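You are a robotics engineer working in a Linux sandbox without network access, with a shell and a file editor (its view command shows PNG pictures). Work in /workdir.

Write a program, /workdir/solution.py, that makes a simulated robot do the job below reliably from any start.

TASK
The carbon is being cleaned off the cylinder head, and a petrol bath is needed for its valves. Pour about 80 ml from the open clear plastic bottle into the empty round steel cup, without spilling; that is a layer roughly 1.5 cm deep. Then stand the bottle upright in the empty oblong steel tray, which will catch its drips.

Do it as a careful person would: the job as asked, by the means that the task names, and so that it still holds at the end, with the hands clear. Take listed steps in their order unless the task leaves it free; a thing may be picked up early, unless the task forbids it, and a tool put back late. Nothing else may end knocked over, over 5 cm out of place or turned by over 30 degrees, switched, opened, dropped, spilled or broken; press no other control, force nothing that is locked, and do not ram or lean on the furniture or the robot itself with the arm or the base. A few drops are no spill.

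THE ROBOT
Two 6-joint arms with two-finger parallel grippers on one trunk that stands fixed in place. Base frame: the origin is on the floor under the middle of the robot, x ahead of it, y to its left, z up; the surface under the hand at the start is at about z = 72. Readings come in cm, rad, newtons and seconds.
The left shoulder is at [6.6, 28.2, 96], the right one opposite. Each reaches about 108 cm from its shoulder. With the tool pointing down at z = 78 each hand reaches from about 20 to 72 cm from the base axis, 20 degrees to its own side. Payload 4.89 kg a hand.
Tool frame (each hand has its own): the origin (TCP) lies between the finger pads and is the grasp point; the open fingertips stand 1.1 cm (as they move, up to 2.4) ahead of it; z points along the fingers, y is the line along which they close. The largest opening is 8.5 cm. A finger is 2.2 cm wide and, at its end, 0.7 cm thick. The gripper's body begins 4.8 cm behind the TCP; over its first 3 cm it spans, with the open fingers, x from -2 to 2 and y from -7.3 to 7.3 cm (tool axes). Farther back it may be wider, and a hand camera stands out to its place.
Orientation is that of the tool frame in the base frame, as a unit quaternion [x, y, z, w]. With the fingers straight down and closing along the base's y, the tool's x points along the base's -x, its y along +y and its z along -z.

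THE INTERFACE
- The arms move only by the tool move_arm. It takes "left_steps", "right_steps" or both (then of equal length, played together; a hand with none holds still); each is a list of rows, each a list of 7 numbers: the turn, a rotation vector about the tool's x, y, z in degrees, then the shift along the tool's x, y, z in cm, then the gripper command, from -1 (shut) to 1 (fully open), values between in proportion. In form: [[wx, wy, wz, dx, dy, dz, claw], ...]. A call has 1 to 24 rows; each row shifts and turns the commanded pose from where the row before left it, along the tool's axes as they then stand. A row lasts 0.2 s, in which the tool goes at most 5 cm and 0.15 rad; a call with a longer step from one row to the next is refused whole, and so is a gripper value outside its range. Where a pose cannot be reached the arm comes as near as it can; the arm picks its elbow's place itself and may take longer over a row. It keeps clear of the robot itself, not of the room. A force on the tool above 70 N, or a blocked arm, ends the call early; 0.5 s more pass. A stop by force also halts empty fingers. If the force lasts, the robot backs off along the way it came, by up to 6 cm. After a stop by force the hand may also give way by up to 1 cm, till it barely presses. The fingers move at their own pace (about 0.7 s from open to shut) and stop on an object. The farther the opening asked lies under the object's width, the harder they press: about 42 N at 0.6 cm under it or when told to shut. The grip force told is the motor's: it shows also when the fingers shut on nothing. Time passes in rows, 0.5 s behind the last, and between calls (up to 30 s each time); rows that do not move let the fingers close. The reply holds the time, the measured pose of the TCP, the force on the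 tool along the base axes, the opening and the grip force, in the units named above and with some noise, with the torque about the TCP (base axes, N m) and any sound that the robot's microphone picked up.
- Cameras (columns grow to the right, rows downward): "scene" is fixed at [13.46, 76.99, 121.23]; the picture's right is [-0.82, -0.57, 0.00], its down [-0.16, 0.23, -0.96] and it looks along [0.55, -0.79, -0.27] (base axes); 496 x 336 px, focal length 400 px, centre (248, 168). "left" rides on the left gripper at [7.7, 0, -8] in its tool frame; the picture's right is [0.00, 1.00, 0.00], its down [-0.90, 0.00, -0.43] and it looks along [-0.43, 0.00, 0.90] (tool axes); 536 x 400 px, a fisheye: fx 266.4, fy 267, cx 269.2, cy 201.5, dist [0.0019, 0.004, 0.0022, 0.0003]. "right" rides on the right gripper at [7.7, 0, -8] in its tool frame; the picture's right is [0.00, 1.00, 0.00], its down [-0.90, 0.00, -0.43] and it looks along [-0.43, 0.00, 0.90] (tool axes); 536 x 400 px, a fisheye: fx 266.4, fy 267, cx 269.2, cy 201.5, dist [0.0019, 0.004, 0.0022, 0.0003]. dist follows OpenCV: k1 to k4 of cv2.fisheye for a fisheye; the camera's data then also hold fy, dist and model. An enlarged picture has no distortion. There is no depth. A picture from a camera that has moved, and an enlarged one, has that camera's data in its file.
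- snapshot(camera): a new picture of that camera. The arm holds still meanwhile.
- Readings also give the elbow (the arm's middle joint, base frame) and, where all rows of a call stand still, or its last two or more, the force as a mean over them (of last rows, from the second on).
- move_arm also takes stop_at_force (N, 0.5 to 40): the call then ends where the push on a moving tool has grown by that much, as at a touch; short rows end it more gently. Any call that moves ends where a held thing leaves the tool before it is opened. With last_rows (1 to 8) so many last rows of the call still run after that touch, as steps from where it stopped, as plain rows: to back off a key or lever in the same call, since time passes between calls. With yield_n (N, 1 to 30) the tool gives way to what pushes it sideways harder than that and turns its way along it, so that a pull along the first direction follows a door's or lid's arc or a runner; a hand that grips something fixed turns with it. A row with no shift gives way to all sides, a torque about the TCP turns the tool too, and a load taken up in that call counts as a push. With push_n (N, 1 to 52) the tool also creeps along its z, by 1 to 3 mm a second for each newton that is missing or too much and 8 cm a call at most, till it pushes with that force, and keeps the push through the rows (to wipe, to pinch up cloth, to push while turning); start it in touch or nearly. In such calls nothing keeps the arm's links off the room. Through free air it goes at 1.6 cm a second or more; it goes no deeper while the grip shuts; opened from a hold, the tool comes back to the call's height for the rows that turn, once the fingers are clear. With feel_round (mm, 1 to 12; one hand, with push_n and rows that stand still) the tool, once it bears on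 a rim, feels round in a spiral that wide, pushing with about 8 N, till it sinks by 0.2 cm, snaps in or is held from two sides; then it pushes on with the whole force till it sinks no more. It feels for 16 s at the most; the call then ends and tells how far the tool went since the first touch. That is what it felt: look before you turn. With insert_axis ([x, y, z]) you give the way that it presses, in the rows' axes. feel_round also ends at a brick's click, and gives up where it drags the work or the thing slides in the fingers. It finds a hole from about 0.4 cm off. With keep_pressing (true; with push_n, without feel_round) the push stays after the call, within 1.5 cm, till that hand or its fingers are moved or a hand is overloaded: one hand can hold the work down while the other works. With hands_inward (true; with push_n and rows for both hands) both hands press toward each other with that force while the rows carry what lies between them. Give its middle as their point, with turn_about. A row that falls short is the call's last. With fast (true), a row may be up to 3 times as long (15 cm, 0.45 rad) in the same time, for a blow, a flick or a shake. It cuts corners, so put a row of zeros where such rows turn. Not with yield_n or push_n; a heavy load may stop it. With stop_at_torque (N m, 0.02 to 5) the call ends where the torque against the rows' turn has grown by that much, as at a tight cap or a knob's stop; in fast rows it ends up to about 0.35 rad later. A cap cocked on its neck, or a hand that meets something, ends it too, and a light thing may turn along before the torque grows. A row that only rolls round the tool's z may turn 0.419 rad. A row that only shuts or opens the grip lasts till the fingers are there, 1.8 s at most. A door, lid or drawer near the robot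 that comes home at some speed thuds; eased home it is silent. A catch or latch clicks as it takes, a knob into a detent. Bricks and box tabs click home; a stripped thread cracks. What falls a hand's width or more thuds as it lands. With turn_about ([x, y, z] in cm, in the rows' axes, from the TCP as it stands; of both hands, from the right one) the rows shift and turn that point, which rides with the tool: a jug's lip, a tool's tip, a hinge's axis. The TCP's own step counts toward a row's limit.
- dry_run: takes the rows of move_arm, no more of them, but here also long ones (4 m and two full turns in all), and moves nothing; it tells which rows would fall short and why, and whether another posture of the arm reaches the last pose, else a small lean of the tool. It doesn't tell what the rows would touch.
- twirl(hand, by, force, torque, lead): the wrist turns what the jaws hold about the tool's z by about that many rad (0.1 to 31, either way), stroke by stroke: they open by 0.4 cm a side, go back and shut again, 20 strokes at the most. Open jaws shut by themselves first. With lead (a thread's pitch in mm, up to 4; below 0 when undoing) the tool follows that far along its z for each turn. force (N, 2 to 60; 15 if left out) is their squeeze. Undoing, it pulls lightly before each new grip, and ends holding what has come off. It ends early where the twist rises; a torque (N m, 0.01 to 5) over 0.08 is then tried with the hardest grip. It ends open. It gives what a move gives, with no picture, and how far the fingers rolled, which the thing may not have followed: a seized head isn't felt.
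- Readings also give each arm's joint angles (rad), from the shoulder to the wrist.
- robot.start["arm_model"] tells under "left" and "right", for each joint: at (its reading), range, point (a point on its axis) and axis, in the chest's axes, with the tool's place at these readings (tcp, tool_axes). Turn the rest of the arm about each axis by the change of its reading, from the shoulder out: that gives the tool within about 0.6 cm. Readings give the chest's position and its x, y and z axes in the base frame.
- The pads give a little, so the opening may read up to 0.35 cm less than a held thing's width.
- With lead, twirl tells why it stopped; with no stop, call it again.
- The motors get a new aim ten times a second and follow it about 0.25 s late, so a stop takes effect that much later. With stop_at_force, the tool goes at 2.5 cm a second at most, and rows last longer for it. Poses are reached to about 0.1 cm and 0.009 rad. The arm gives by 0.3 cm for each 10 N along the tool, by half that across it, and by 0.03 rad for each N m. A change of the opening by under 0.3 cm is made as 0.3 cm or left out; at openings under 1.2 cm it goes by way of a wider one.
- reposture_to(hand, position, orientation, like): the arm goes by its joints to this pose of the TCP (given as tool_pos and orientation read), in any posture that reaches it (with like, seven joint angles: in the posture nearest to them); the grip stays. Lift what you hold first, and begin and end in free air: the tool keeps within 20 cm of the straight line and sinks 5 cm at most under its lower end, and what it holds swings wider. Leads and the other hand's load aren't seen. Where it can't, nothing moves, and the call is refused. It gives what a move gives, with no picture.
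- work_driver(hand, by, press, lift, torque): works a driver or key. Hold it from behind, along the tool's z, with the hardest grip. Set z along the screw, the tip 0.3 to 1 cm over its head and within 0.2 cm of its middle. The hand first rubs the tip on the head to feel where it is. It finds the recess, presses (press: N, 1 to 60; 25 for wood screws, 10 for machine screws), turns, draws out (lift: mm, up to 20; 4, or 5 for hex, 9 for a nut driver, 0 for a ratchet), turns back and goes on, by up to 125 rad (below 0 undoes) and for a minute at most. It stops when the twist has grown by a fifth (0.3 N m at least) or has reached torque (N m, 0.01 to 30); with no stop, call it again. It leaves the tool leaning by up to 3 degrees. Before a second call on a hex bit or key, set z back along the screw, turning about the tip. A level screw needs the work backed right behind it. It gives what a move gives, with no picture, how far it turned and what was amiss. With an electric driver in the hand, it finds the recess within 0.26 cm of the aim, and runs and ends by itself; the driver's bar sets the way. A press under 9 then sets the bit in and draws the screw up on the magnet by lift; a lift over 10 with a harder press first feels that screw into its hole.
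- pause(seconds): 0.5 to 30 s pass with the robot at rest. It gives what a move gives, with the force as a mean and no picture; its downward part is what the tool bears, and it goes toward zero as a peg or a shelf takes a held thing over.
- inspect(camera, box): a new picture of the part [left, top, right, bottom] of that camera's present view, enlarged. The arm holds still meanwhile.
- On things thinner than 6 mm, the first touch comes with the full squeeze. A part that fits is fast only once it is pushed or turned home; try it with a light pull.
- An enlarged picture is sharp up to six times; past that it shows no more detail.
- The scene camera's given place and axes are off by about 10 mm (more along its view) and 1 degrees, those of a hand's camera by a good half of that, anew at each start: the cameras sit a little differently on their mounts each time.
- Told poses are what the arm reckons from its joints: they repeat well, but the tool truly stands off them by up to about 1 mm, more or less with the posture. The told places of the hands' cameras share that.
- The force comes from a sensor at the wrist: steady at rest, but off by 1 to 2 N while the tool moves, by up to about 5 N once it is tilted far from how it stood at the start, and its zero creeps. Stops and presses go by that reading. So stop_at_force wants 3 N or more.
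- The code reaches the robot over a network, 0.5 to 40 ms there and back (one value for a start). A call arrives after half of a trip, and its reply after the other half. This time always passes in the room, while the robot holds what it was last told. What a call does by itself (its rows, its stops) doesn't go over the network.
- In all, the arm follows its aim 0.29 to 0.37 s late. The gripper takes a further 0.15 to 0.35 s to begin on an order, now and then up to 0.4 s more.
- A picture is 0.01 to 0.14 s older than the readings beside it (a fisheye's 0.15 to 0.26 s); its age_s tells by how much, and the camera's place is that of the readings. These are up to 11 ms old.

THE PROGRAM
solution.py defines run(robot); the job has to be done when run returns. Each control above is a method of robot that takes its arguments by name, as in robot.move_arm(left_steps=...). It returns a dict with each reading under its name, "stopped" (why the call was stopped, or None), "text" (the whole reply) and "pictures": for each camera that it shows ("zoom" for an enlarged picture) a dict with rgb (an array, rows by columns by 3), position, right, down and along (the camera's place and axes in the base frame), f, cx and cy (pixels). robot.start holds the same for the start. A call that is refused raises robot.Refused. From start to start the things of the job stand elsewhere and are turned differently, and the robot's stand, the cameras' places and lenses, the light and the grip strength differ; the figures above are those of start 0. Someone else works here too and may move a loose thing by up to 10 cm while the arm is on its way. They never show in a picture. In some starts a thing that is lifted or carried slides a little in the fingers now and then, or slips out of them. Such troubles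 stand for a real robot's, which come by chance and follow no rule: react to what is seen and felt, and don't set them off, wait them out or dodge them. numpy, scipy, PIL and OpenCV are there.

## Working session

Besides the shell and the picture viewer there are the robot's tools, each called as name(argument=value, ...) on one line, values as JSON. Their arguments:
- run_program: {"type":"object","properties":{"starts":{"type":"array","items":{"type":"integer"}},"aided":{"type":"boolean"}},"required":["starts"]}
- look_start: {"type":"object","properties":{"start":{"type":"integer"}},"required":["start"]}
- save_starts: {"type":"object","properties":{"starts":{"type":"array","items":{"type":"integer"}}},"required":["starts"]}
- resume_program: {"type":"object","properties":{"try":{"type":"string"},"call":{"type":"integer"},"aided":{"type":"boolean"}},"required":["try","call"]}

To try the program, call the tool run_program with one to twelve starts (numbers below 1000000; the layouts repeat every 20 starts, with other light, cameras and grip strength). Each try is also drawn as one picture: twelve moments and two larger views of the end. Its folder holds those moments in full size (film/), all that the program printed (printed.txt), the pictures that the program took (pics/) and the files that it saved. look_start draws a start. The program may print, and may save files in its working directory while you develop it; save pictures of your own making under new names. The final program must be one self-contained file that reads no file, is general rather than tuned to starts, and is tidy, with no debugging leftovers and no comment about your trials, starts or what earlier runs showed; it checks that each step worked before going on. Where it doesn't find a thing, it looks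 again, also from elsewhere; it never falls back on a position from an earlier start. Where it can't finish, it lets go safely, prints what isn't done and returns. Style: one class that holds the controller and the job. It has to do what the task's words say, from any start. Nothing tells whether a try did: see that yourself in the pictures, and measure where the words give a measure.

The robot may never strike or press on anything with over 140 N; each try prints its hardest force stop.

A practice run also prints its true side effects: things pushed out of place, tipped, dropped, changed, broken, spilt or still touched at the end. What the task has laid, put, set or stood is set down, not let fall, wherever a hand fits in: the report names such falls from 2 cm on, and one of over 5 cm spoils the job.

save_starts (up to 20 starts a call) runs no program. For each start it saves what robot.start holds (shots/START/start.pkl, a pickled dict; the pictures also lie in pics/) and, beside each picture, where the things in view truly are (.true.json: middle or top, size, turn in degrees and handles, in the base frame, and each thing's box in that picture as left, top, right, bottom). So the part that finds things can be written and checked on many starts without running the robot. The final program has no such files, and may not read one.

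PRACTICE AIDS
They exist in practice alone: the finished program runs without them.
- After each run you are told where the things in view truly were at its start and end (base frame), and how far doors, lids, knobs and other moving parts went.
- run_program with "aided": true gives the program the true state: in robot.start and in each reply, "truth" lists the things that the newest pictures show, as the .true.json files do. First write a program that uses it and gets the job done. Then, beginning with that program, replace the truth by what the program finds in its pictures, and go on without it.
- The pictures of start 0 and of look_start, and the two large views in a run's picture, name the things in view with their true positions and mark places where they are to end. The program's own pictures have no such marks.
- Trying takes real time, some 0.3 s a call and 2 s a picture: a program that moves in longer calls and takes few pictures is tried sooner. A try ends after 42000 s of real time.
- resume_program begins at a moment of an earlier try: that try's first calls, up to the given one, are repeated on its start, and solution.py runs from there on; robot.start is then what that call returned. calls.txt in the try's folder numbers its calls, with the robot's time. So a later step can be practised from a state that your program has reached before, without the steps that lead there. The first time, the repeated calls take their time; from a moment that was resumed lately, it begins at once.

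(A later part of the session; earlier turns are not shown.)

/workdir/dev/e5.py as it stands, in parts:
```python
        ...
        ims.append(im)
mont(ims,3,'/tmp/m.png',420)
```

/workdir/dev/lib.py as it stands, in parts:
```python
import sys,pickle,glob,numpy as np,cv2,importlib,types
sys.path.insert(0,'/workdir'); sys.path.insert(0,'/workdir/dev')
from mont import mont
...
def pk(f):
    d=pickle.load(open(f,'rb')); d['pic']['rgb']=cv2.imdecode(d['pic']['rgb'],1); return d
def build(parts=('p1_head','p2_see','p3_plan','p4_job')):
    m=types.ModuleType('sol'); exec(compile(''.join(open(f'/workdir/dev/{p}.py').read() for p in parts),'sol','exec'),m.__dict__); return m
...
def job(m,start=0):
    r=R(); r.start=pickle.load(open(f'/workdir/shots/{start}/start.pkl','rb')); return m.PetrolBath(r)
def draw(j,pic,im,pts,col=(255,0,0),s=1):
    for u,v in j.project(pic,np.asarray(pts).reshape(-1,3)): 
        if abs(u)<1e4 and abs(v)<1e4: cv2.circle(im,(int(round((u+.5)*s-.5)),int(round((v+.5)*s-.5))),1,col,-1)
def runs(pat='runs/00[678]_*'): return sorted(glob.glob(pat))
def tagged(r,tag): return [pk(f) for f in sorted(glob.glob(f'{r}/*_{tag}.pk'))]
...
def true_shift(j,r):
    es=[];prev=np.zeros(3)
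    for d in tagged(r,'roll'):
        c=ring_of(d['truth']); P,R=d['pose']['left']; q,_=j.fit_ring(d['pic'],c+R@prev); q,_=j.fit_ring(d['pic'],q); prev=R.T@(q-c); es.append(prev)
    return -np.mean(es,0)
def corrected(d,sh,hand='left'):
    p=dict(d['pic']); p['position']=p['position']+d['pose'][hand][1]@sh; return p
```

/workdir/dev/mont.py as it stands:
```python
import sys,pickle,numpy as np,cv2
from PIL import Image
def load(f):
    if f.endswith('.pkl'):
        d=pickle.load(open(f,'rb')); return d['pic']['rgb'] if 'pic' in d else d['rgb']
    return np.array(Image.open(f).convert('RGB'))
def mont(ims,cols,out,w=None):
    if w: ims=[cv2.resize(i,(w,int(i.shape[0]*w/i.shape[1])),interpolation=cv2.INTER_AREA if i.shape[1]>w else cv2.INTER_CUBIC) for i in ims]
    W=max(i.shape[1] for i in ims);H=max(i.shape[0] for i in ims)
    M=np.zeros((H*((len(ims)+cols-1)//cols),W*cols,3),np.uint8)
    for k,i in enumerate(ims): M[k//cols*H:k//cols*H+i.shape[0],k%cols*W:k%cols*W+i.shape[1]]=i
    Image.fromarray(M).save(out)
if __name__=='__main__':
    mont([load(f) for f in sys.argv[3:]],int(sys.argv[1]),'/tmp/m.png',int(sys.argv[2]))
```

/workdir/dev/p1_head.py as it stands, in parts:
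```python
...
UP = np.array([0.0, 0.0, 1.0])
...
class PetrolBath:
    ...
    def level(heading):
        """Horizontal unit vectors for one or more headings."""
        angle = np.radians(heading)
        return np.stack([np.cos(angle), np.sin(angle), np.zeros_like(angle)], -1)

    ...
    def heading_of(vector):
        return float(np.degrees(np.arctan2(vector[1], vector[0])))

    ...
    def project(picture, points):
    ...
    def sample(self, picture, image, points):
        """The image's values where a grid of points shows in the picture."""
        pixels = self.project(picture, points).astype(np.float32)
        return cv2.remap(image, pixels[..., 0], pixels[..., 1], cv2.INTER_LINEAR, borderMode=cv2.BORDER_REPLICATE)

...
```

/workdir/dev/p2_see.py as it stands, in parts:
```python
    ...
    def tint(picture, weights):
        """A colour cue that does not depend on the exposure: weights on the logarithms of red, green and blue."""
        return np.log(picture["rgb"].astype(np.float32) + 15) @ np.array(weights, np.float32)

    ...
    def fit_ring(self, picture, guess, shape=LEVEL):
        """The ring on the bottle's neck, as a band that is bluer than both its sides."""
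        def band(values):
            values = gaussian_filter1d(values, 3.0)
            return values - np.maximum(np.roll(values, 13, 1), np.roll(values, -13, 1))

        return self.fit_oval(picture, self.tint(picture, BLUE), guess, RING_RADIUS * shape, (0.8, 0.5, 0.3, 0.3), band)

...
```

```bash
cd /workdir; grep -v "gauge\|   ring\|check_hold" runs/010_start46/log.txt | head -60; echo; grep -v "gauge" runs/010_start47/log.txt | awk '/ring|check_hold/{ if ($0 ~ /True/) next } {print}' | cut -c1-170 | head -120
```

```text
   0.0 find_cup 1 [67.2 17.  79.5]
   0.0 find_tray 2 [ 51.3 -11.5  76.2] 0.0
   7.4 sight_ring 4 [ 96.41  20.9  108.27]
   7.4 find_bottle 4 [ 96.41  20.9  108.27]
  10.5 sight_ring 5 None
  10.5 calibrate_on FAILED RuntimeError('the bottle is no longer where it stood')
  10.5 pick_bottle FAILED RuntimeError('the bottle is no longer where it stood')
  15.9 let_go 5 None
  15.9 sight_ring 7 [ 96.11  21.73 108.88]
  15.9 find_bottle 7 [ 96.11  21.73 108.88]
  18.3 sight_ring 8 None
  18.3 calibrate_on FAILED RuntimeError('the bottle is no longer where it stood')
  18.3 pick_bottle FAILED RuntimeError('the bottle is no longer where it stood')
  23.7 let_go 8 None
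  23.7 sight_ring 10 [ 96.07  21.72 108.91]
  23.7 find_bottle 10 [ 96.07  21.72 108.91]
  26.3 sight_ring 11 None
  26.3 calibrate_on FAILED RuntimeError('the bottle is no longer where it stood')
  26.3 pick_bottle FAILED RuntimeError('the bottle is no longer where it stood')
  31.7 let_go 11 None
  31.7 sight_ring 13 [ 96.01  21.72 108.99]
  31.7 find_bottle 13 [ 96.01  21.72 108.99]
  34.3 sight_ring 14 None
  34.3 calibrate_on FAILED RuntimeError('the bottle is no longer where it stood')
  34.3 pick_bottle FAILED RuntimeError('the bottle is no longer where it stood')
  39.7 let_go 14 None
  39.7 sight_ring 16 [ 96.05  21.7  108.88]
  39.7 find_bottle 16 [ 96.05  21.7  108.88]
  42.2 sight_ring 17 None
  42.2 calibrate_on FAILED RuntimeError('the bottle is no longer where it stood')
  42.2 pick_bottle FAILED RuntimeError('the bottle is no longer where it stood')
  47.7 let_go 17 None
  47.7 sight_ring 19 None
  47.7 sight_ring 20 [ 96.06  21.7  108.92]
  47.7 find_bottle 20 [ 96.06  21.7  108.92]
  50.5 sight_ring 21 None
  50.5 calibrate_on FAILED RuntimeError('the bottle is no longer where it stood')
  50.5 pick_bottle FAILED RuntimeError('the bottle is no longer where it stood')
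  56.0 let_go 21 None
  56.0 sight_ring 23 [ 96.12  21.74 108.88]
  56.0 find_bottle 23 [ 96.12  21.74 108.88]
  58.5 sight_ring 24 [ 95.29  21.19 109.54]
  63.1 sight_ring 25 [ 96.21  20.43 108.83]
  66.3 sight_ring 26 [ 96.42  21.24 108.33]
  66.3 calibrate_on 26 [ 96.52  21.11 109.21] [0.69 0.13 0.31]
  67.6 sight_ring 27 [ 97.06  20.99 108.74]
  79.5 pick_bottle 30 None
  83.6 find_cup 32 [67.2 16.8 79.5]
  83.6 plan_pour 32 (np.float64(-95.0), 60.0)
  91.5 plan_pour 34 (np.float64(-95.0), 60.0)
  93.8 line_up 36 -95.0 60.0
 114.9 tip 70 93.1
 139.9 tip 107 96.15
 147.9 pour 108 None
 152.0 find_tray 110 [ 51.6 -11.8  76.2] 0.0
 157.5 find_tray 112 [ 51.6 -11.8  76.2] 0.0
 167.0   stop left stand_in_tray stopped in row 11 (left hand): the force on the tool changed by as much as was asked; the commanded pose now lies on the row's line, as far along as the tool got [ 51.91 -11.8   84.71] [-0.8, 0.2, -1.1] 
 167.0 held_foot 113 [ 51.75 -11.75  72.37]
 167.0 find_tray 115 [ 51.6 -12.1  76.2] 0.0
 167.0 held_foot 115 [ 52.63 -12.48  72.15]

   0.0 find_cup 1 [65.4 13.6 79.5]
   0.0 find_tray 2 [ 49.8 -17.2  76.2] 0.0
   6.5 sight_ring 4 [ 96.94  16.63 108.96]
   6.5 find_bottle 4 [ 96.94  16.63 108.96]
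   9.2 sight_ring 5 [ 96.27  15.92 109.78]
  13.7 sight_ring 6 [ 96.84  15.94 108.78]
  16.8 sight_ring 7 [ 96.71  16.31 109.26]
  16.8 calibrate_on 7 [ 96.56  16.   109.24] [-0.07  0.34 -0.01]
  18.2 sight_ring 8 [ 96.8   15.89 108.98]
  23.3    ring 9 0.88 [ 4.98  0.25 -1.62]
  25.4    ring 10 0.94 [ 5.01  0.3  -1.56]
  28.2    ring 11 1.0 [ 5.08  0.3  -2.12]
  28.2 pick_bottle 11 None
  32.5    ring 12 0.96 [ 4.98  0.35 -2.89]
  32.5 check_hold 12 False 5.32
  32.5 find_cup 13 [65.4 13.2 79.5]
  32.5 plan_pour 13 (np.float64(-95.0), 60.0)
  40.4    ring 14 0.64 [ 4.66  0.3  -2.35]
  40.4 check_hold 14 False 5.32
  40.4 plan_pour 15 (np.float64(-95.0), 60.0)
  43.2    ring 16 0.75 [ 4.69  0.28 -2.4 ]
  43.2 line_up 17 -95.0 60.0
  47.0    ring 19 0.78 [ 4.71  0.3  -2.37]
  49.9    ring 21 0.86 [ 4.71  0.27 -2.44]
  50.8    ring 23 0.76 [ 4.68  0.3  -2.43]
  51.7    ring 25 0.76 [ 4.67  0.31 -2.39]
  52.6    ring 27 0.61 [ 4.57  0.23 -2.28]
  52.6    ring 27 0.51 [ 4.83  0.28 -3.56]
  52.6    ring 27 0.78 [ 4.95  0.28 -2.87]
  52.6 check_hold 27 False 5.32
  52.6 tip 27 89.0
  57.3    ring 29 0.69 [ 4.64  0.26 -2.34]
  57.3 check_hold 29 False 5.32
  58.8    ring 31 0.72 [ 4.7   0.33 -2.39]
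  59.7    ring 33 0.74 [ 4.7   0.28 -2.39]
  60.6    ring 35 0.58 [ 4.63  0.25 -2.27]
  60.6    ring 35 0.31 [ 5.42 -0.04 -5.  ]
  60.6    ring 35 0.79 [ 5.01  0.28 -2.85]
  60.6 check_hold 35 False 5.32
  60.6 tip 35 90.0
  65.3    ring 37 0.76 [ 4.63  0.26 -2.32]
  65.3 check_hold 37 False 5.32
  67.0    ring 39 0.74 [ 4.68  0.29 -2.43]
  67.9    ring 41 0.72 [ 4.7   0.34 -2.38]
  68.8    ring 43 0.68 [ 4.7   0.32 -2.36]
  69.8    ring 45 0.6 [ 4.66  0.26 -2.33]
  69.8    ring 45 0.33 [ 5.41  0.01 -5.04]
  69.8    ring 45 0.82 [ 5.02  0.29 -2.87]
  69.8 check_hold 45 False 5.32
  69.8 tip 45 90.0
  74.4    ring 47 0.68 [ 4.67  0.27 -2.34]
  74.4 check_hold 47 False 5.32
  76.1    ring 49 0.71 [ 4.71  0.26 -2.38]
  77.0    ring 51 0.69 [ 4.65  0.28 -2.38]
  77.9    ring 53 0.72 [ 4.7   0.28 -2.37]
  78.9    ring 55 0.69 [ 4.66  0.26 -2.37]
  79.8    ring 57 0.69 [ 4.69  0.3  -2.38]
  80.7    ring 59 0.71 [ 4.69  0.28 -2.38]
  81.6    ring 61 0.72 [ 4.66  0.24 -2.33]
  82.5    ring 63 0.72 [ 4.68  0.25 -2.39]
  83.4    ring 65 0.72 [ 4.64  0.27 -2.34]
  84.3    ring 67 0.68 [ 4.67  0.3  -2.35]
  85.3    ring 69 0.62 [ 4.62  0.28 -2.35]
  86.2    ring 71 0.64 [ 4.62  0.3  -2.35]
  87.1    ring 73 0.67 [ 4.63  0.29 -2.33]
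  88.0    ring 75 0.6 [ 4.64  0.3  -2.34]
  88.0    ring 75 0.47 [ 5.5   0.28 -5.52]
  88.0    ring 75 0.76 [ 4.98  0.28 -2.85]
  88.0 check_hold 75 False 5.32
  88.0 tip 75 92.7
  92.7    ring 77 0.72 [ 4.59  0.27 -2.29]
  92.7 check_hold 77 False 5.32
  95.0    ring 79 0.71 [ 4.67  0.27 -2.38]
  95.9    ring 81 0.75 [ 4.67  0.29 -2.41]
  96.8    ring 83 0.72 [ 4.69  0.31 -2.37]
  97.8    ring 85 0.65 [ 4.66  0.29 -2.38]
  98.7    ring 87 0.71 [ 4.67  0.29 -2.39]
  99.6    ring 89 0.67 [ 4.67  0.26 -2.35]
 100.5    ring 91 0.68 [ 4.67  0.29 -2.33]
 101.4    ring 93 0.71 [ 4.65  0.3  -2.34]
 102.4    ring 95 0.62 [ 4.64  0.3  -2.3 ]
 103.3    ring 97 0.74 [ 4.66  0.31 -2.31]
 104.2    ring 99 0.72 [ 4.67  0.31 -2.33]
 105.1    ring 101 0.68 [ 4.65  0.31 -2.31]
 106.0    ring 103 0.69 [ 4.67  0.27 -2.34]
 107.0    ring 105 0.71 [ 4.65  0.27 -2.35]
 107.9    ring 107 0.62 [ 4.67  0.29 -2.31]
 108.8    ring 109 0.65 [ 4.72  0.26 -2.38]
 109.7    ring 111 0.65 [ 4.65  0.29 -2.31]
 110.6    ring 113 0.64 [ 4.65  0.31 -2.3 ]
 111.5    ring 115 0.68 [ 4.69  0.31 -2.33]
 112.5 tip 116 95.75
 117.2    ring 118 0.83 [ 4.7   0.27 -2.45]
 120.0    ring 120 0.68 [ 4.63  0.31 -2.34]
 120.9 tip 121 96.1
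 128.8 pour 122 None
 132.8    ring 123 0.67 [ 4.76  0.28 -2.43]
 132.8 find_tray 124 [ 49.5 -17.8  76.2] 0.0
 138.2    ring 125 0.89 [ 4.65  0.29 -3.6 ]
 138.2 check_hold 125 False 5.32
 138.2 find_tray 126 [ 49.8 -17.8  76.2] 0.0
 142.5    ring 127 0.78 [ 4.4   0.31 -3.33]
 148.4   stop left stand_in_tray stopped in row 13 (left hand): the force on the tool changed by as much as was asked; the commanded pose now lies on the row's line, as f
 148.4 held_foot 127 [ 49.75 -18.09  72.39]
 148.4    ring 128 0.78 [ 4.41  0.3  -3.36]
 148.4 find_tray 129 [ 50.1 -17.5  76.2] 0.0
 148.4 held_foot 129 [ 49.75 -18.09  72.39]
 155.5 let_go 129 None
 155.5 stand_in_tray 129 None
 155.5 sight_ring 131 None
 155.5 sight_ring 132 None
 155.5 sight_ring 133 None
 155.5 sight_ring 134 None
 155.5 sight_ring 135 None
 160.6 sight_ring 137 None
 160.6 sight_ring 138 None
 160.6 sight_ring 139 None
 160.6 sight_ring 140 [ 69.14  27.57 117.83]
 160.6 find_bottle 140 [ 69.14  27.57 117.83]
 162.9 sight_ring 141 None
```

```bash
cd /workdir; tail -22 runs/010_start47/log.txt | cut -c1-150; cat > dev/show.py <<'E'
import sys; sys.path.insert(0,'/workdir/dev')
from lib import *
ims=[]
for a in sys.argv[2:]:
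    r,ns=a.split(':')
    for n in ns.split(','):
        d=pk(glob.glob(f'runs/{r}/{int(n):03d}_*.pk')[0]); im=d['pic']['rgb'].copy()
        cv2.putText(im,f"{r[-4:]} {n} {d['tag']}",(4,16),0,.5,(255,255,0),1)
        h,w=im.shape[:2]; im=cv2.copyMakeBorder(im,0,max(w-h,0),0,0,0); ims.append(im)
c=int(sys.argv[1]); mont(ims,c,'/tmp/m.png',1260//c)
E
python3 dev/show.py 3 010_start46:5,24 010_start47:12,27,130,131,136,140,125
```

```text
 162.9 pick_bottle FAILED RuntimeError('the bottle is no longer where it stood')
 168.2 let_go 141 None
 168.2 sight_ring 143 None
 168.2 sight_ring 144 None
 168.2 sight_ring 145 None
 168.2 sight_ring 146 None
 168.2 sight_ring 147 None
 168.2 sight_ring 148 None
 171.9 sight_ring 150 None
 171.9 sight_ring 151 None
 171.9 sight_ring 152 None
 171.9 sight_ring 153 None
 171.9 sight_ring 154 None
 171.9 sight_ring 155 None
 175.9 sight_ring 157 None
 175.9 sight_ring 158 None
 175.9 sight_ring 159 None
 175.9 sight_ring 160 None
 175.9 sight_ring 161 None
 175.9 sight_ring 162 None
 181.3 sight_ring 164 [ 47.62 -16.09  89.62]
 181.3 find_bottle 164 [ 47.62 -16.09  89.62]
```

View /tmp/m.png

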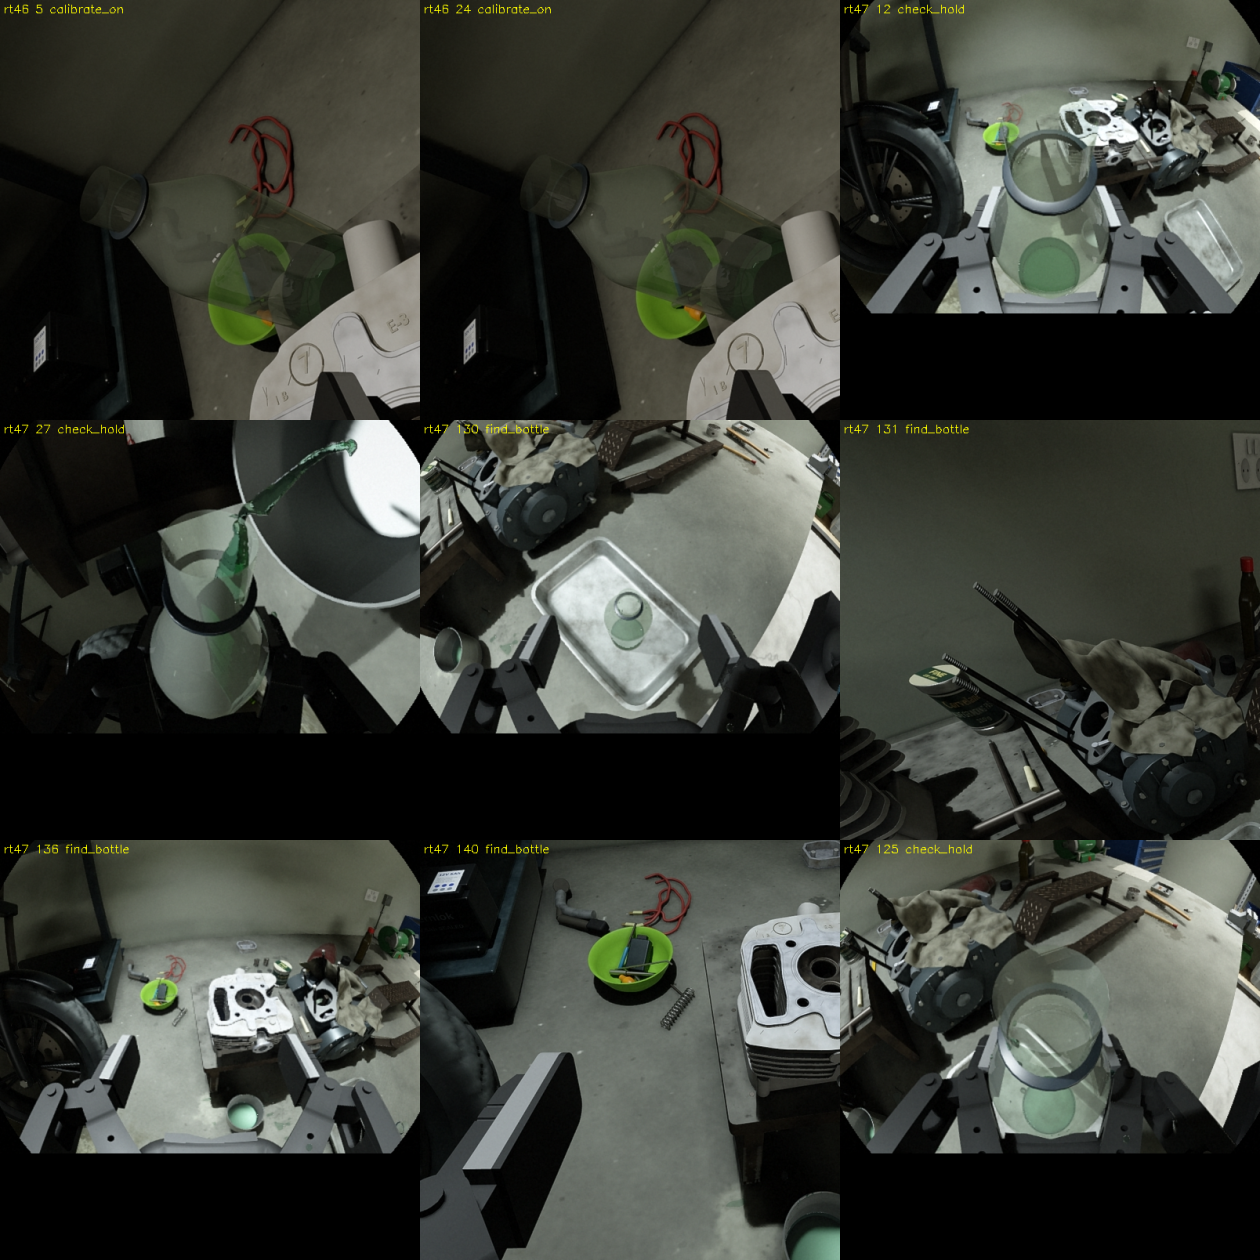

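```bash
cd /workdir; cat > dev/e8.py <<'E'
import sys; sys.path.insert(0,'/workdir/dev')
from lib import *
m=build(); j=job(m)
for r in runs('runs/008_*'):
    sh=true_shift(j,r); out=[]
    for d in tagged(r,'hold'):
        P,R=d['pose']['left']; t=d['truth']['petrol bottle']; c=R.T@(np.array(t['centre'])-P)
        p=corrected(d,sh); best=None
        for sw in(20,30,40):
            ax=np.array([np.cos(np.radians(sw)),0,-np.sin(np.radians(sw))])
            q,s=j.fit_ring(p,P+R@(5.3*ax),np.array([np.cross([0,1,0],ax),[0,.87,0]])@R.T)
            if best is None or s>best[1]: best=(R.T@(q-P),s)
        q=best[0]; v=q-c
        out.append(f"c({c[0]:.1f},{c[2]:.1f}) r({q[0]:.1f},{q[2]:.1f}) {np.degrees(np.arctan2(-v[2],v[0])):.0f}")
    print(r[-2:],' | '.join(out))
print(t)
E
python3 dev/e8.py
```

```text
25 c(-2.7,1.1) r(5.1,-1.6) 19 | c(-2.6,1.2) r(5.2,-1.7) 20 | c(-2.7,1.2) r(5.2,-1.6) 20 | c(-2.7,1.3) r(4.9,-1.7) 21 | c(-2.8,1.3) r(4.9,-1.8) 22 | c(-2.7,1.3) r(4.9,-1.7) 22 | c(-2.7,1.3) r(4.8,-2.3) 26 | c(-2.7,1.3) r(4.8,-2.9) 29 | c(-2.7,1.1) r(4.8,-3.1) 29
27 c(-2.7,1.1) r(5.1,-1.8) 20 | c(-2.6,1.1) r(5.1,-1.8) 21 | c(-2.7,1.1) r(5.1,-1.8) 21 | c(-2.6,1.1) r(5.1,-1.7) 20 | c(-2.6,1.1) r(5.1,-1.7) 20 | c(-2.7,1.0) r(5.2,-1.9) 20 | c(-2.7,1.1) r(5.1,-1.8) 20 | c(-2.7,1.0) r(5.0,-1.6) 19 | c(-2.7,1.1) r(5.1,-1.7) 20
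28 c(-2.6,1.2) r(5.2,-1.6) 20 | c(-2.6,1.2) r(5.1,-1.6) 19 | c(-2.7,1.2) r(5.1,-1.6) 19 | c(-2.8,1.2) r(5.0,-1.2) 17 | c(-2.8,1.2) r(5.0,-1.3) 18 | c(-2.8,1.2) r(5.0,-1.3) 18 | c(-2.8,1.2) r(5.0,-1.2) 18 | c(-2.7,1.2) r(5.1,-1.4) 19 | c(-2.7,1.2) r(5.0,-1.8) 21
29 c(-2.5,1.1) r(5.2,-1.8) 20 | c(-2.6,1.0) r(5.2,-1.9) 21 | c(-2.5,1.0) r(5.3,-2.0) 21 | c(-2.5,1.1) r(5.1,-1.6) 19 | c(-2.5,1.0) r(5.1,-1.6) 19 | c(-2.5,1.0) r(5.1,-1.6) 19 | c(-2.5,1.1) r(5.1,-1.6) 19 | c(-2.5,1.1) r(5.2,-1.7) 20 | c(-2.5,1.2) r(5.2,-1.7) 20
30 c(-2.6,1.1) r(5.4,-2.0) 21 | c(-2.7,1.1) r(5.4,-2.0) 21 | c(-2.6,1.1) r(5.4,-2.0) 21 | c(-2.5,1.1) r(5.3,-1.8) 20 | c(-2.5,1.1) r(5.4,-1.8) 20 | c(-2.5,1.1) r(5.3,-1.7) 20 | c(-2.5,1.1) r(5.3,-1.8) 20 | c(-2.7,1.0) r(5.3,-1.8) 19 | c(-2.7,1.1) r(5.3,-1.7) 20
31 c(-2.7,1.0) r(5.2,-1.9) 20 | c(-2.9,0.9) r(5.1,-1.6) 18 | c(-2.9,0.9) r(5.0,-1.5) 17 | c(-2.7,1.0) r(5.3,-1.8) 19 | c(-2.8,1.0) r(5.0,-1.2) 16 | c(-2.7,1.0) r(5.1,-1.7) 19 | c(-2.7,1.1) r(5.0,-2.1) 23 | c(-2.8,1.2) r(5.1,-2.1) 22 | c(-2.8,0.8) r(5.0,-2.8) 25
32 c(-2.4,1.1) r(5.4,-1.9) 21 | c(-2.4,1.1) r(5.4,-2.0) 22 | c(-2.5,1.1) r(5.4,-2.0) 21 | c(-2.6,1.1) r(5.3,-1.7) 19 | c(-2.6,1.3) r(5.2,-2.1) 23 | c(-2.6,1.3) r(5.2,-2.1) 24 | c(-2.5,1.3) r(5.2,-2.1) 24 | c(-2.5,1.5) r(5.1,-3.0) 31 | c(-2.5,0.7) r(5.1,-3.0) 26
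33 c(-2.6,1.1) r(5.2,-1.9) 22 | c(-2.6,1.1) r(5.2,-2.0) 22 | c(-2.5,1.1) r(5.2,-2.1) 22 | c(-2.6,1.2) r(5.2,-1.9) 21 | c(-2.6,1.1) r(5.2,-1.9) 21 | c(-2.6,1.1) r(5.1,-1.8) 21 | c(-2.6,1.2) r(5.2,-1.9) 21 | c(-2.5,1.1) r(5.2,-1.8) 21 | c(-2.6,1.2) r(5.1,-1.8) 21
35 c(-2.7,1.1) r(5.1,-1.9) 21 | c(-2.6,1.0) r(5.1,-2.0) 21 | c(-2.6,1.1) r(5.2,-2.0) 22 | c(-2.6,1.1) r(5.1,-1.7) 20 | c(-2.5,1.1) r(5.1,-1.8) 20 | c(-2.6,1.1) r(5.1,-1.7) 20 | c(-2.6,1.1) r(5.1,-1.7) 20 | c(-2.7,1.0) r(5.0,-1.7) 19 | c(-2.7,1.0) r(5.1,-1.7) 19
36 c(-2.6,1.1) r(5.2,-1.9) 20 | c(-2.6,1.1) r(5.2,-2.0) 22 | c(-2.7,1.1) r(5.2,-2.0) 21 | c(-2.6,1.1) r(5.1,-1.7) 20 | c(-2.7,1.1) r(5.1,-1.7) 20 | c(-2.6,1.1) r(5.1,-1.7) 20 | c(-2.6,1.2) r(5.1,-1.7) 20 | c(-2.6,1.1) r(5.2,-1.8) 20 | c(-2.6,1.2) r(5.2,-1.8) 21
37 c(-2.6,1.1) r(5.3,-1.9) 20 | c(-2.7,1.1) r(5.3,-2.0) 21 | c(-2.6,1.0) r(5.3,-2.0) 21 | c(-2.6,1.0) r(5.5,-2.2) 22 | c(-2.6,1.1) r(5.4,-2.0) 21 | c(-2.6,1.0) r(5.3,-1.8) 20 | c(-2.6,1.1) r(5.4,-2.0) 21 | c(-2.6,1.0) r(5.2,-1.8) 19 | c(-2.7,1.0) r(5.3,-1.8) 20
38 c(-2.7,1.1) r(5.2,-1.7) 20 | c(-2.7,1.1) r(5.2,-1.9) 21 | c(-2.8,1.0) r(5.1,-2.4) 24 | c(-2.8,1.1) r(5.0,-2.2) 23 | c(-2.8,1.1) r(4.9,-2.1) 23 | c(-2.8,1.0) r(4.9,-2.2) 23 | c(-2.8,1.1) r(5.0,-2.2) 23 | c(-2.8,1.1) r(5.0,-2.2) 23 | c(-2.8,1.0) r(5.0,-2.2) 22
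{'name': 'petrol bottle', 'centre': [46.1, -15.9, 82.5], 'size': [6.3, 6.3, 20.0], 'yaw': -120.0, 'tilt': 2, 'foot_top_z': [72.4, 92.6]}
```

View /workdir/runs/010_start47/film.png

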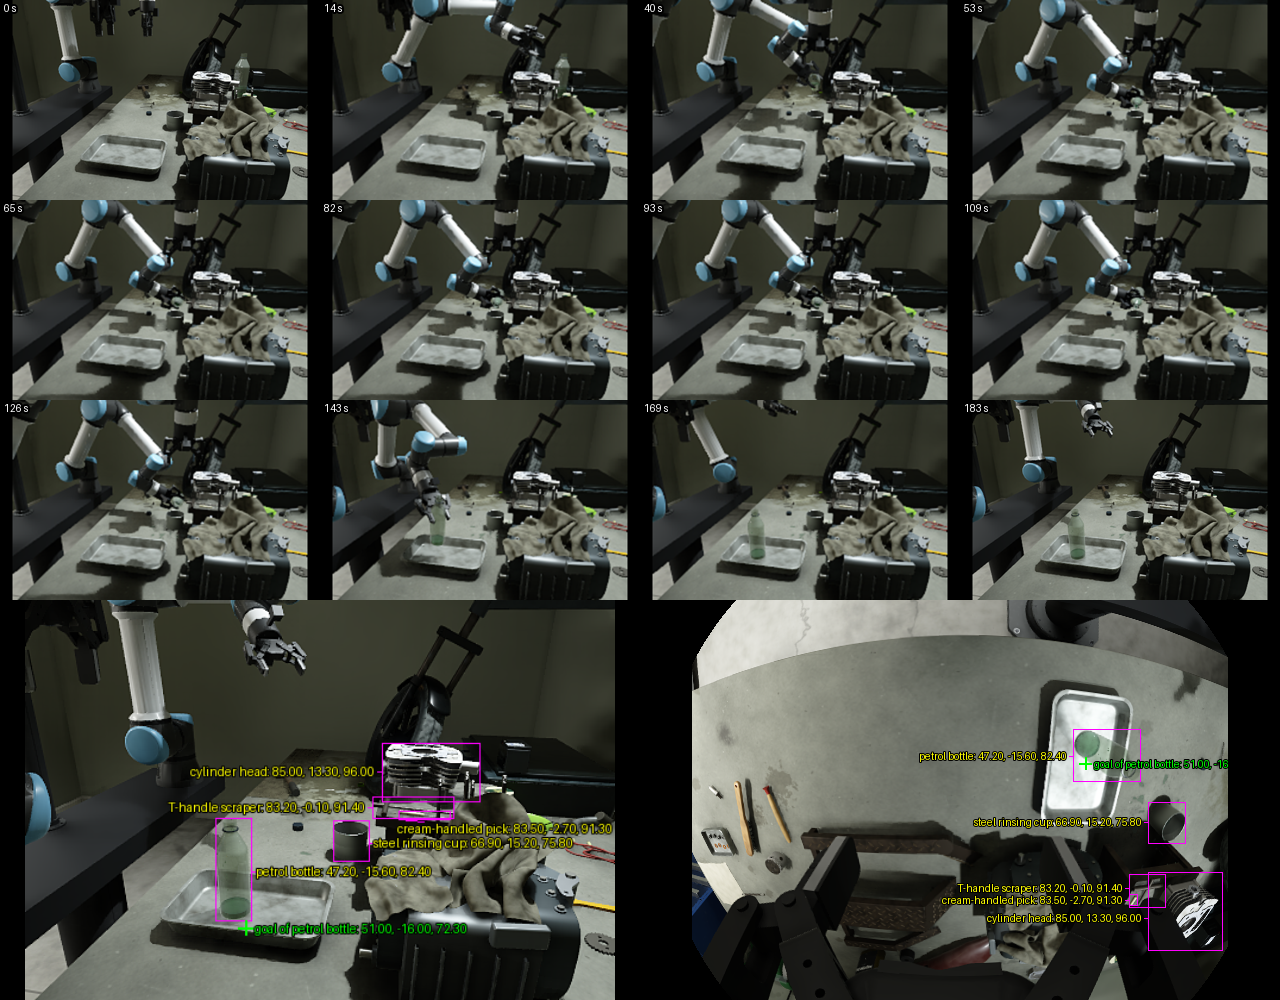

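```bash
cd /workdir; cat > dev/e9.py <<'E'
import sys; sys.path.insert(0,'/workdir/dev')
from lib import *
ims=[]
for r in runs('runs/008_*')[:8]:
    H=tagged(r,'hold')
    for k in(1,2,6,7,8):
        im=H[k]['pic']['rgb'][130:400,150:390].copy(); cv2.putText(im,f"{r[-2:]} {k}",(4,16),0,.5,(255,255,0),1); ims.append(im)
mont(ims,8,'/tmp/m.png',200)
E
python3 dev/e9.py
```

```text
(no output)
```

View /tmp/m.png

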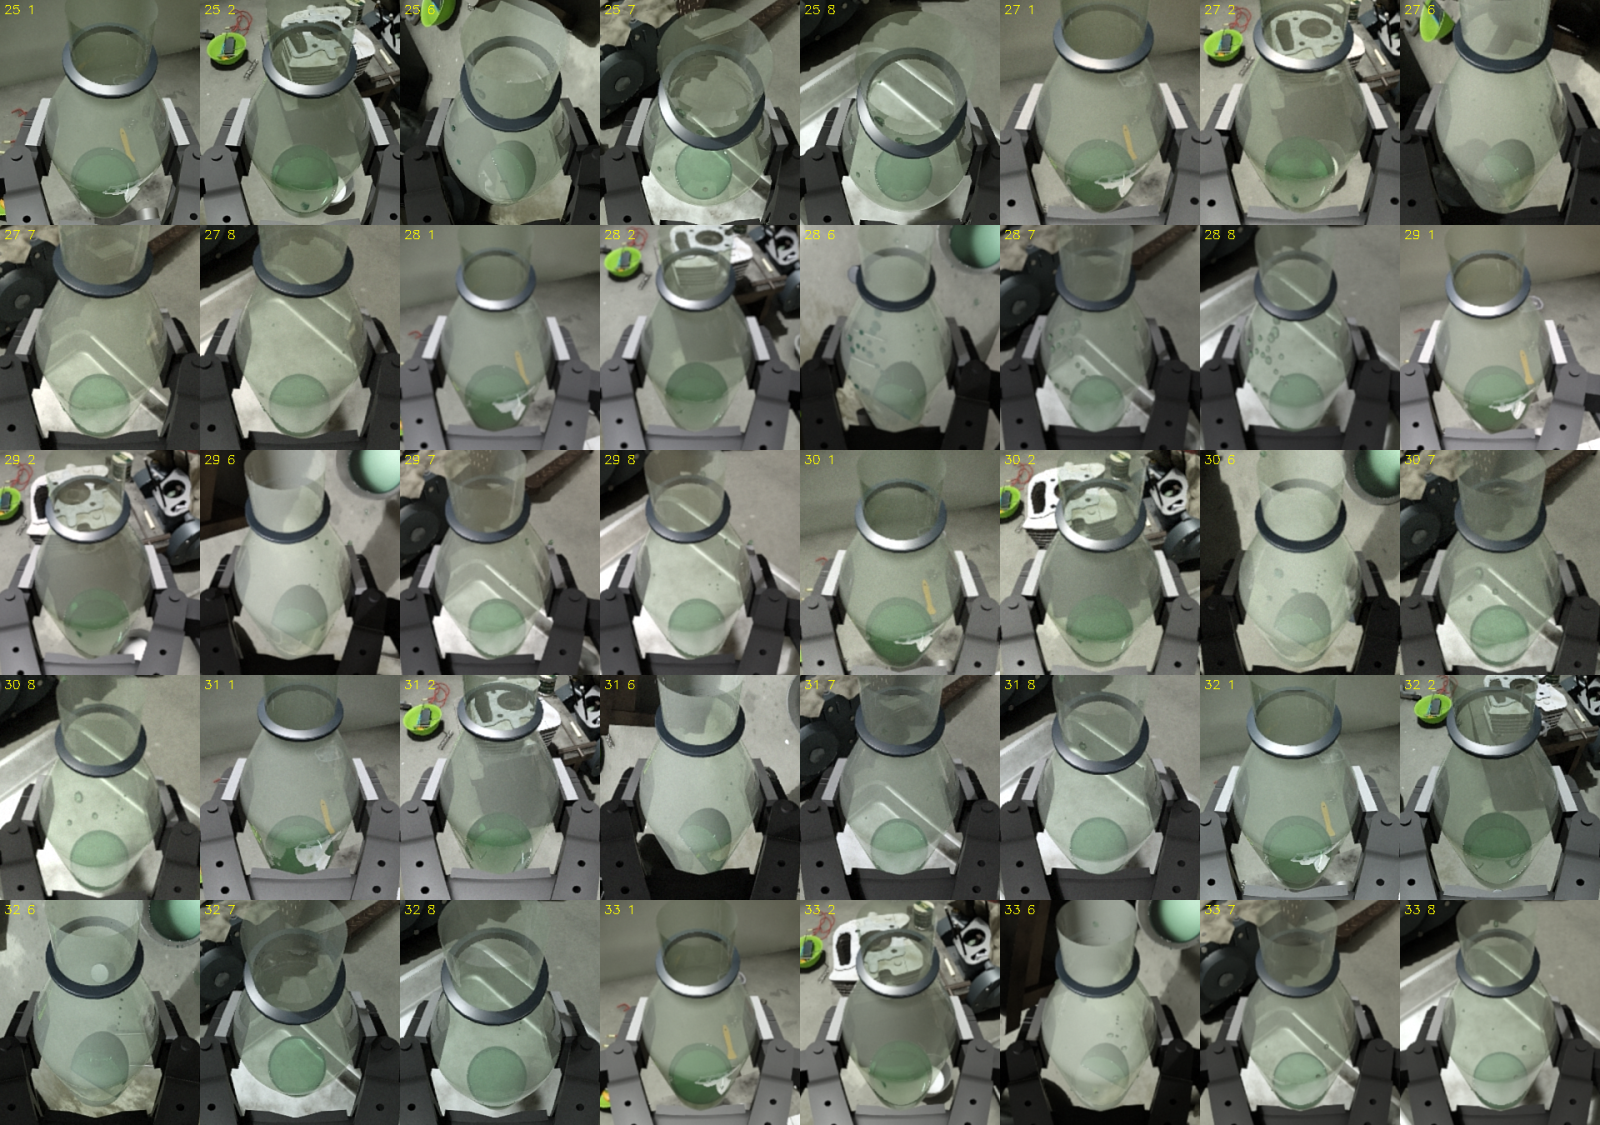

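```bash
cd /workdir; cat > dev/e10.py <<'E'
import sys; sys.path.insert(0,'/workdir/dev')
from lib import *
m=build(); j=job(m); UP=m.UP
def held_axis(self,picture,axes,ring,squeeze,rad=2.95):
    swings=np.radians(np.arange(-5.,55.,0.5)); 
    ax=np.stack([np.cos(swings),0*swings,-np.sin(swings)],-1)
    drops=np.arange(8.,18.,0.2)
    mid=(ring-drops[:,None,None]*(ax@axes.T)).reshape(-1,1,3)
    ahead=self.level(self.heading_of(axes[:,2]))
    arc=self.level(np.linspace(-100,100,21))[:,:2]@np.array([rad*ahead,rad*squeeze*np.cross(UP,ahead)])
    g=cv2.GaussianBlur(self.tint(picture,m.GREEN),(0,0),1.0)
    c=self.sample(picture,g,mid+.93*arc)-self.sample(picture,g,mid+1.07*arc)
    sc=np.tanh(c/0.06).mean(1).reshape(len(drops),-1)
    i,k=np.unravel_index(sc.argmax(),sc.shape)
    return np.degrees(swings[k]),drops[i],sc.max(),mid.reshape(len(drops),-1,3)[i,k]+arc
ims=[]
for r in runs('runs/008_*'):
    sh=true_shift(j,r); out=[]
    H=tagged(r,'hold')
    for n in(0,1,2,7,8):
        d=H[n]
        P,R=d['pose']['left']; t=d['truth']['petrol bottle']; c=R.T@(np.array(t['centre'])-P)
        p=corrected(d,sh); best=None
        for sw in(20,30,40):
            ax=np.array([np.cos(np.radians(sw)),0,-np.sin(np.radians(sw))])
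            q,s=j.fit_ring(p,P+R@(5.3*ax),np.array([np.cross([0,1,0],ax),[0,.87,0]])@R.T)
            if best is None or s>best[1]: best=(q,s)
        sw,dr,sc,pts=held_axis(j,p,R,best[0],float(sys.argv[1]),float(sys.argv[2]))
        pitch=np.degrees(np.arcsin(-R[2,2]))
        out.append(f"{sw-pitch:5.1f}/{t.get('tilt',0):2d} d{dr:.1f} s{sc:.2f}")
        im=p['rgb'].copy(); draw(j,p,im,pts); ims.append(im[200:400,170:370])
    print(r[-2:],' | '.join(out))
mont(ims[:40],10,'/tmp/m.png',160)
E
python3 dev/e10.py .87 2.95; python3 dev/e10.py 1 2.95
```

```text
25  -5.0/ 1 d11.2 s0.36 |  10.7/12 d12.6 s0.55 |  -1.8/ 1 d12.4 s0.84 |   7.0/ 9 d15.4 s0.63 |  -5.0/10 d9.8 s0.44
27  -2.4/ 1 d12.0 s0.37 |  10.4/12 d12.2 s0.52 |  -1.4/ 1 d12.2 s0.77 |   0.6/ 1 d16.4 s0.68 |  -0.4/ 1 d15.6 s0.64
28  -6.7/ 0 d11.6 s0.39 |   9.5/11 d12.2 s0.50 |  -1.2/ 1 d12.8 s0.73 |  -3.9/ 1 d14.4 s0.57 |   1.6/ 1 d16.4 s0.54
29  -4.5/ 0 d11.0 s0.36 |  12.4/12 d12.6 s0.55 |   1.4/ 0 d13.2 s0.74 |   2.2/ 0 d16.6 s0.67 |   1.2/ 0 d16.0 s0.66
30  -5.4/ 0 d12.0 s0.44 |  11.1/12 d12.4 s0.56 |  -1.5/ 0 d12.6 s0.81 |  -2.4/ 1 d14.8 s0.76 |  -2.0/ 1 d15.0 s0.68
31  -4.4/ 0 d12.4 s0.49 |   6.1/ 9 d11.6 s0.55 |  -5.7/ 2 d11.8 s0.74 |   1.5/ 2 d15.8 s0.72 |   3.4/ 4 d15.2 s0.74
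32  -4.3/ 0 d12.4 s0.45 |  10.7/12 d12.2 s0.59 |   0.2/ 1 d12.8 s0.86 |   8.6/ 8 d15.4 s0.83 |   4.8/ 5 d15.4 s0.77
33  -2.3/ 1 d13.4 s0.36 |  11.2/12 d12.6 s0.54 |   1.0/ 0 d13.2 s0.75 |   0.9/ 0 d16.8 s0.62 |   1.4/ 0 d17.2 s0.56
35  -4.1/ 1 d12.2 s0.41 |  12.6/12 d12.4 s0.55 |  -0.7/ 1 d12.2 s0.68 |  -0.3/ 0 d15.0 s0.68 |   1.7/ 0 d16.2 s0.64
36  -1.8/ 0 d13.8 s0.48 |  11.9/12 d13.0 s0.54 |   1.3/ 0 d17.6 s0.47 |   0.6/ 0 d17.2 s0.52 |   0.7/ 0 d17.0 s0.42
37  -4.0/ 0 d12.4 s0.48 |  11.4/12 d12.2 s0.60 |   1.2/ 0 d13.2 s0.78 |  -0.7/ 0 d15.6 s0.72 |  -0.1/ 0 d15.8 s0.65
38  -4.9/ 1 d12.6 s0.44 |  10.1/11 d12.4 s0.61 |   1.6/ 2 d12.6 s0.76 |   1.3/ 2 d15.6 s0.68 |   1.3/ 2 d15.6 s0.64
25   0.5/ 1 d13.8 s0.33 |  12.7/12 d15.8 s0.46 |   2.7/ 1 d15.2 s0.78 |   9.0/ 9 d17.8 s0.64 |   6.5/10 d17.8 s0.44
27 -12.4/ 1 d15.6 s0.38 |  15.4/12 d14.8 s0.49 |   3.1/ 1 d14.8 s0.78 |   2.1/ 1 d17.8 s0.66 |   2.1/ 1 d17.8 s0.65
28  -3.7/ 0 d13.0 s0.39 |  10.5/11 d14.8 s0.46 |   3.8/ 1 d15.8 s0.68 |   1.1/ 1 d17.8 s0.50 |   3.1/ 1 d17.8 s0.49
29   1.0/ 0 d15.2 s0.33 |  10.9/12 d14.0 s0.53 |   4.9/ 0 d15.8 s0.77 |   3.2/ 0 d17.8 s0.68 |   3.2/ 0 d17.8 s0.67
30  -2.9/ 0 d13.2 s0.43 |  14.1/12 d14.6 s0.54 |   2.5/ 0 d15.0 s0.79 |   1.6/ 1 d17.8 s0.74 |   1.0/ 1 d17.6 s0.71
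31   0.6/ 0 d15.0 s0.46 |  12.1/ 9 d14.4 s0.50 |   2.3/ 2 d15.4 s0.71 |   4.0/ 2 d17.8 s0.69 |   5.9/ 4 d17.8 s0.68
32  -1.3/ 0 d14.2 s0.44 |  15.7/12 d15.2 s0.52 |   3.7/ 1 d15.2 s0.85 |  10.6/ 8 d17.8 s0.81 |   6.8/ 5 d17.8 s0.74
33  -1.3/ 1 d16.0 s0.35 |  15.7/12 d15.6 s0.52 |   4.0/ 0 d15.6 s0.76 |   1.4/ 0 d17.8 s0.56 |   1.4/ 0 d17.8 s0.49
35  -1.1/ 1 d13.8 s0.40 |  11.6/12 d14.2 s0.51 |   4.3/ 1 d15.0 s0.69 |   3.2/ 0 d17.8 s0.67 |   3.2/ 0 d17.8 s0.65
36   0.2/ 0 d15.2 s0.52 |  12.9/12 d15.6 s0.54 |   3.8/ 0 d15.6 s0.50 |   1.1/ 0 d17.8 s0.51 |   1.2/ 0 d17.8 s0.42
37  -0.5/ 0 d14.4 s0.47 |  14.4/12 d14.2 s0.58 |   4.7/ 0 d15.4 s0.80 |   1.8/ 0 d17.8 s0.71 |   2.4/ 0 d17.8 s0.66
38  -1.9/ 1 d14.4 s0.41 |  15.1/11 d15.4 s0.53 |   5.1/ 2 d15.2 s0.75 |   3.8/ 2 d17.8 s0.63 |   3.8/ 2 d17.8 s0.62
```

View /tmp/m.png

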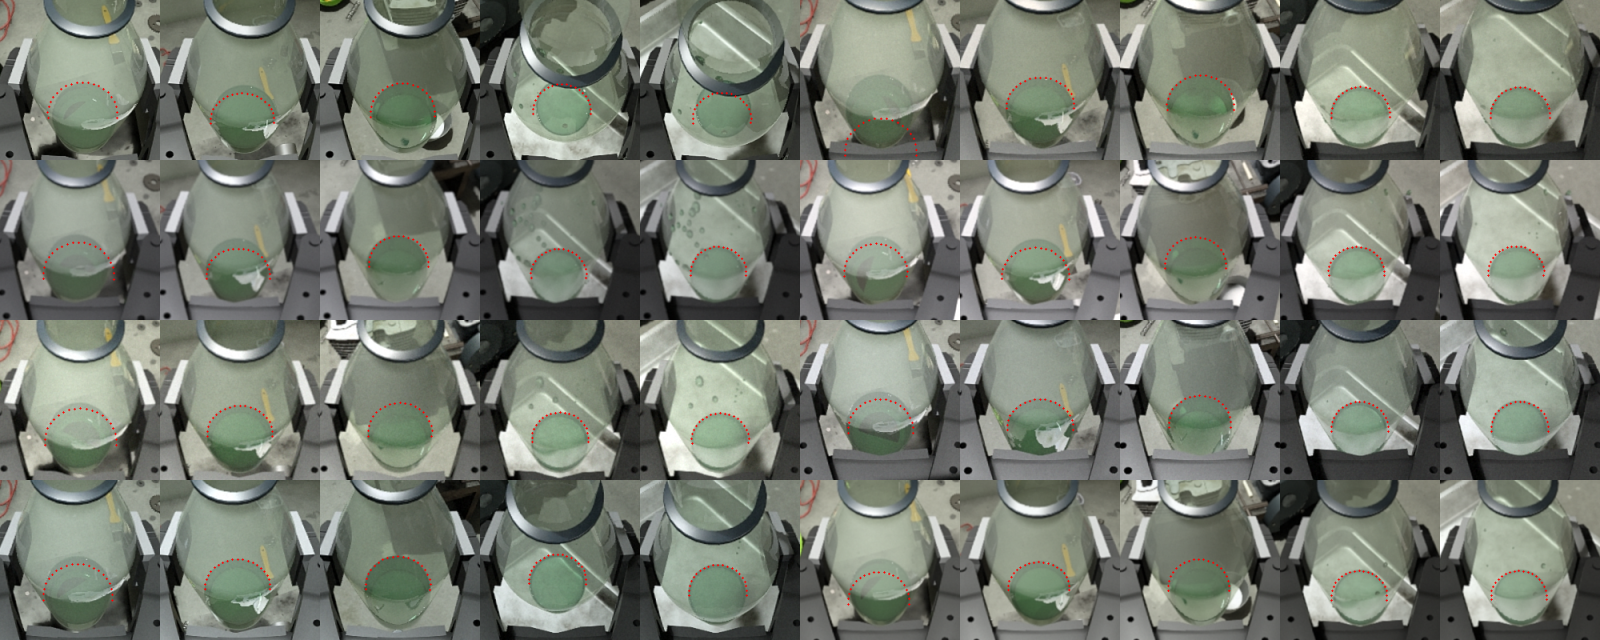

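```bash
cd /workdir; cat > dev/e11.py <<'E'
import sys; sys.path.insert(0,'/workdir/dev')
from lib import *
exec(open('dev/e10.py').read().split('ims=[]')[0])
r='runs/010_start47'
for n in(12,125,127,128):
    d=pk(glob.glob(f'{r}/{n:03d}_*.pk')[0]); p=d['pic']; P,R=d['pose']['left']
    for sw in(20,25,30,35,40):
        ax=np.array([np.cos(np.radians(sw)),0,-np.sin(np.radians(sw))])
        q,s=j.fit_ring(p,P+R@(np.array([-2.82,.3,1.22])+8.3*ax),np.array([np.cross([0,1,0],ax),[0,.85,0]])@R.T)
        print(n,sw,R.T@(q-P),round(s,2),np.round(held_axis(j,p,R,q,.85)[:3],2))
ims=[]
for n,b in((1,None),(13,None),(124,None),(136,None),(149,None),(156,None)):
    d=pk(glob.glob(f'{r}/{n:03d}_*.pk')[0]); p=d['pic']; u,v=j.project(p,np.array([66.9,15.2,73])).astype(int)
    im=cv2.copyMakeBorder(p['rgb'],90,90,90,90,0)[v:v+180,u:u+180]
    if im.shape[:2]==(180,180): ims.append(im)
mont(ims,3,'/tmp/m.png',400)
E
python3 dev/e11.py
```

```text
12 20 [ 5.    0.35 -2.91] 0.96 [22.   13.    0.88]
12 25 [ 4.86  0.33 -2.71] 0.9 [21.5  12.8   0.89]
12 30 [ 4.72  0.31 -2.52] 0.79 [20.5  12.6   0.91]
12 35 [ 5.56  0.47 -5.55] 0.44 [32.5  17.2   0.73]
12 40 [ 4.61  0.36 -5.54] 0.33 [32.5  13.8   0.85]
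125 20 [ 5.3  -0.39 -2.81] 0.35 [20.   15.6   0.38]
125 25 [ 4.72  0.29 -3.67] 0.9 [26.   15.8   0.47]
125 30 [ 4.62  0.29 -3.58] 0.9 [26.   15.6   0.46]
125 35 [ 4.53  0.3  -3.48] 0.79 [24.   16.    0.46]
125 40 [ 5.28  0.3  -5.74] 0.47 [31.5  17.4   0.46]
127 20 [3.31 0.34 0.01] 0.42 [13.   13.8   0.39]
127 25 [ 4.67  0.3  -3.59] 0.96 [18.  11.8  0.4]
127 30 [ 4.57  0.3  -3.48] 0.9 [24.5 16.6  0.4]
127 35 [ 4.48  0.3  -3.4 ] 0.78 [24.5 16.6  0.4]
127 40 [ 5.22  0.31 -5.71] 0.43 [30.   17.8   0.39]
128 20 [ 5.34  0.31 -1.9 ] 0.35 [ 5.   10.6   0.36]
128 25 [ 4.65  0.31 -3.59] 0.97 [17.5  11.4   0.36]
128 30 [ 4.56  0.3  -3.49] 0.92 [17.5  11.4   0.36]
128 35 [ 4.47  0.3  -3.41] 0.83 [17.   11.2   0.36]
128 40 [ 5.22  0.32 -5.64] 0.58 [24.5  11.8   0.35]
```

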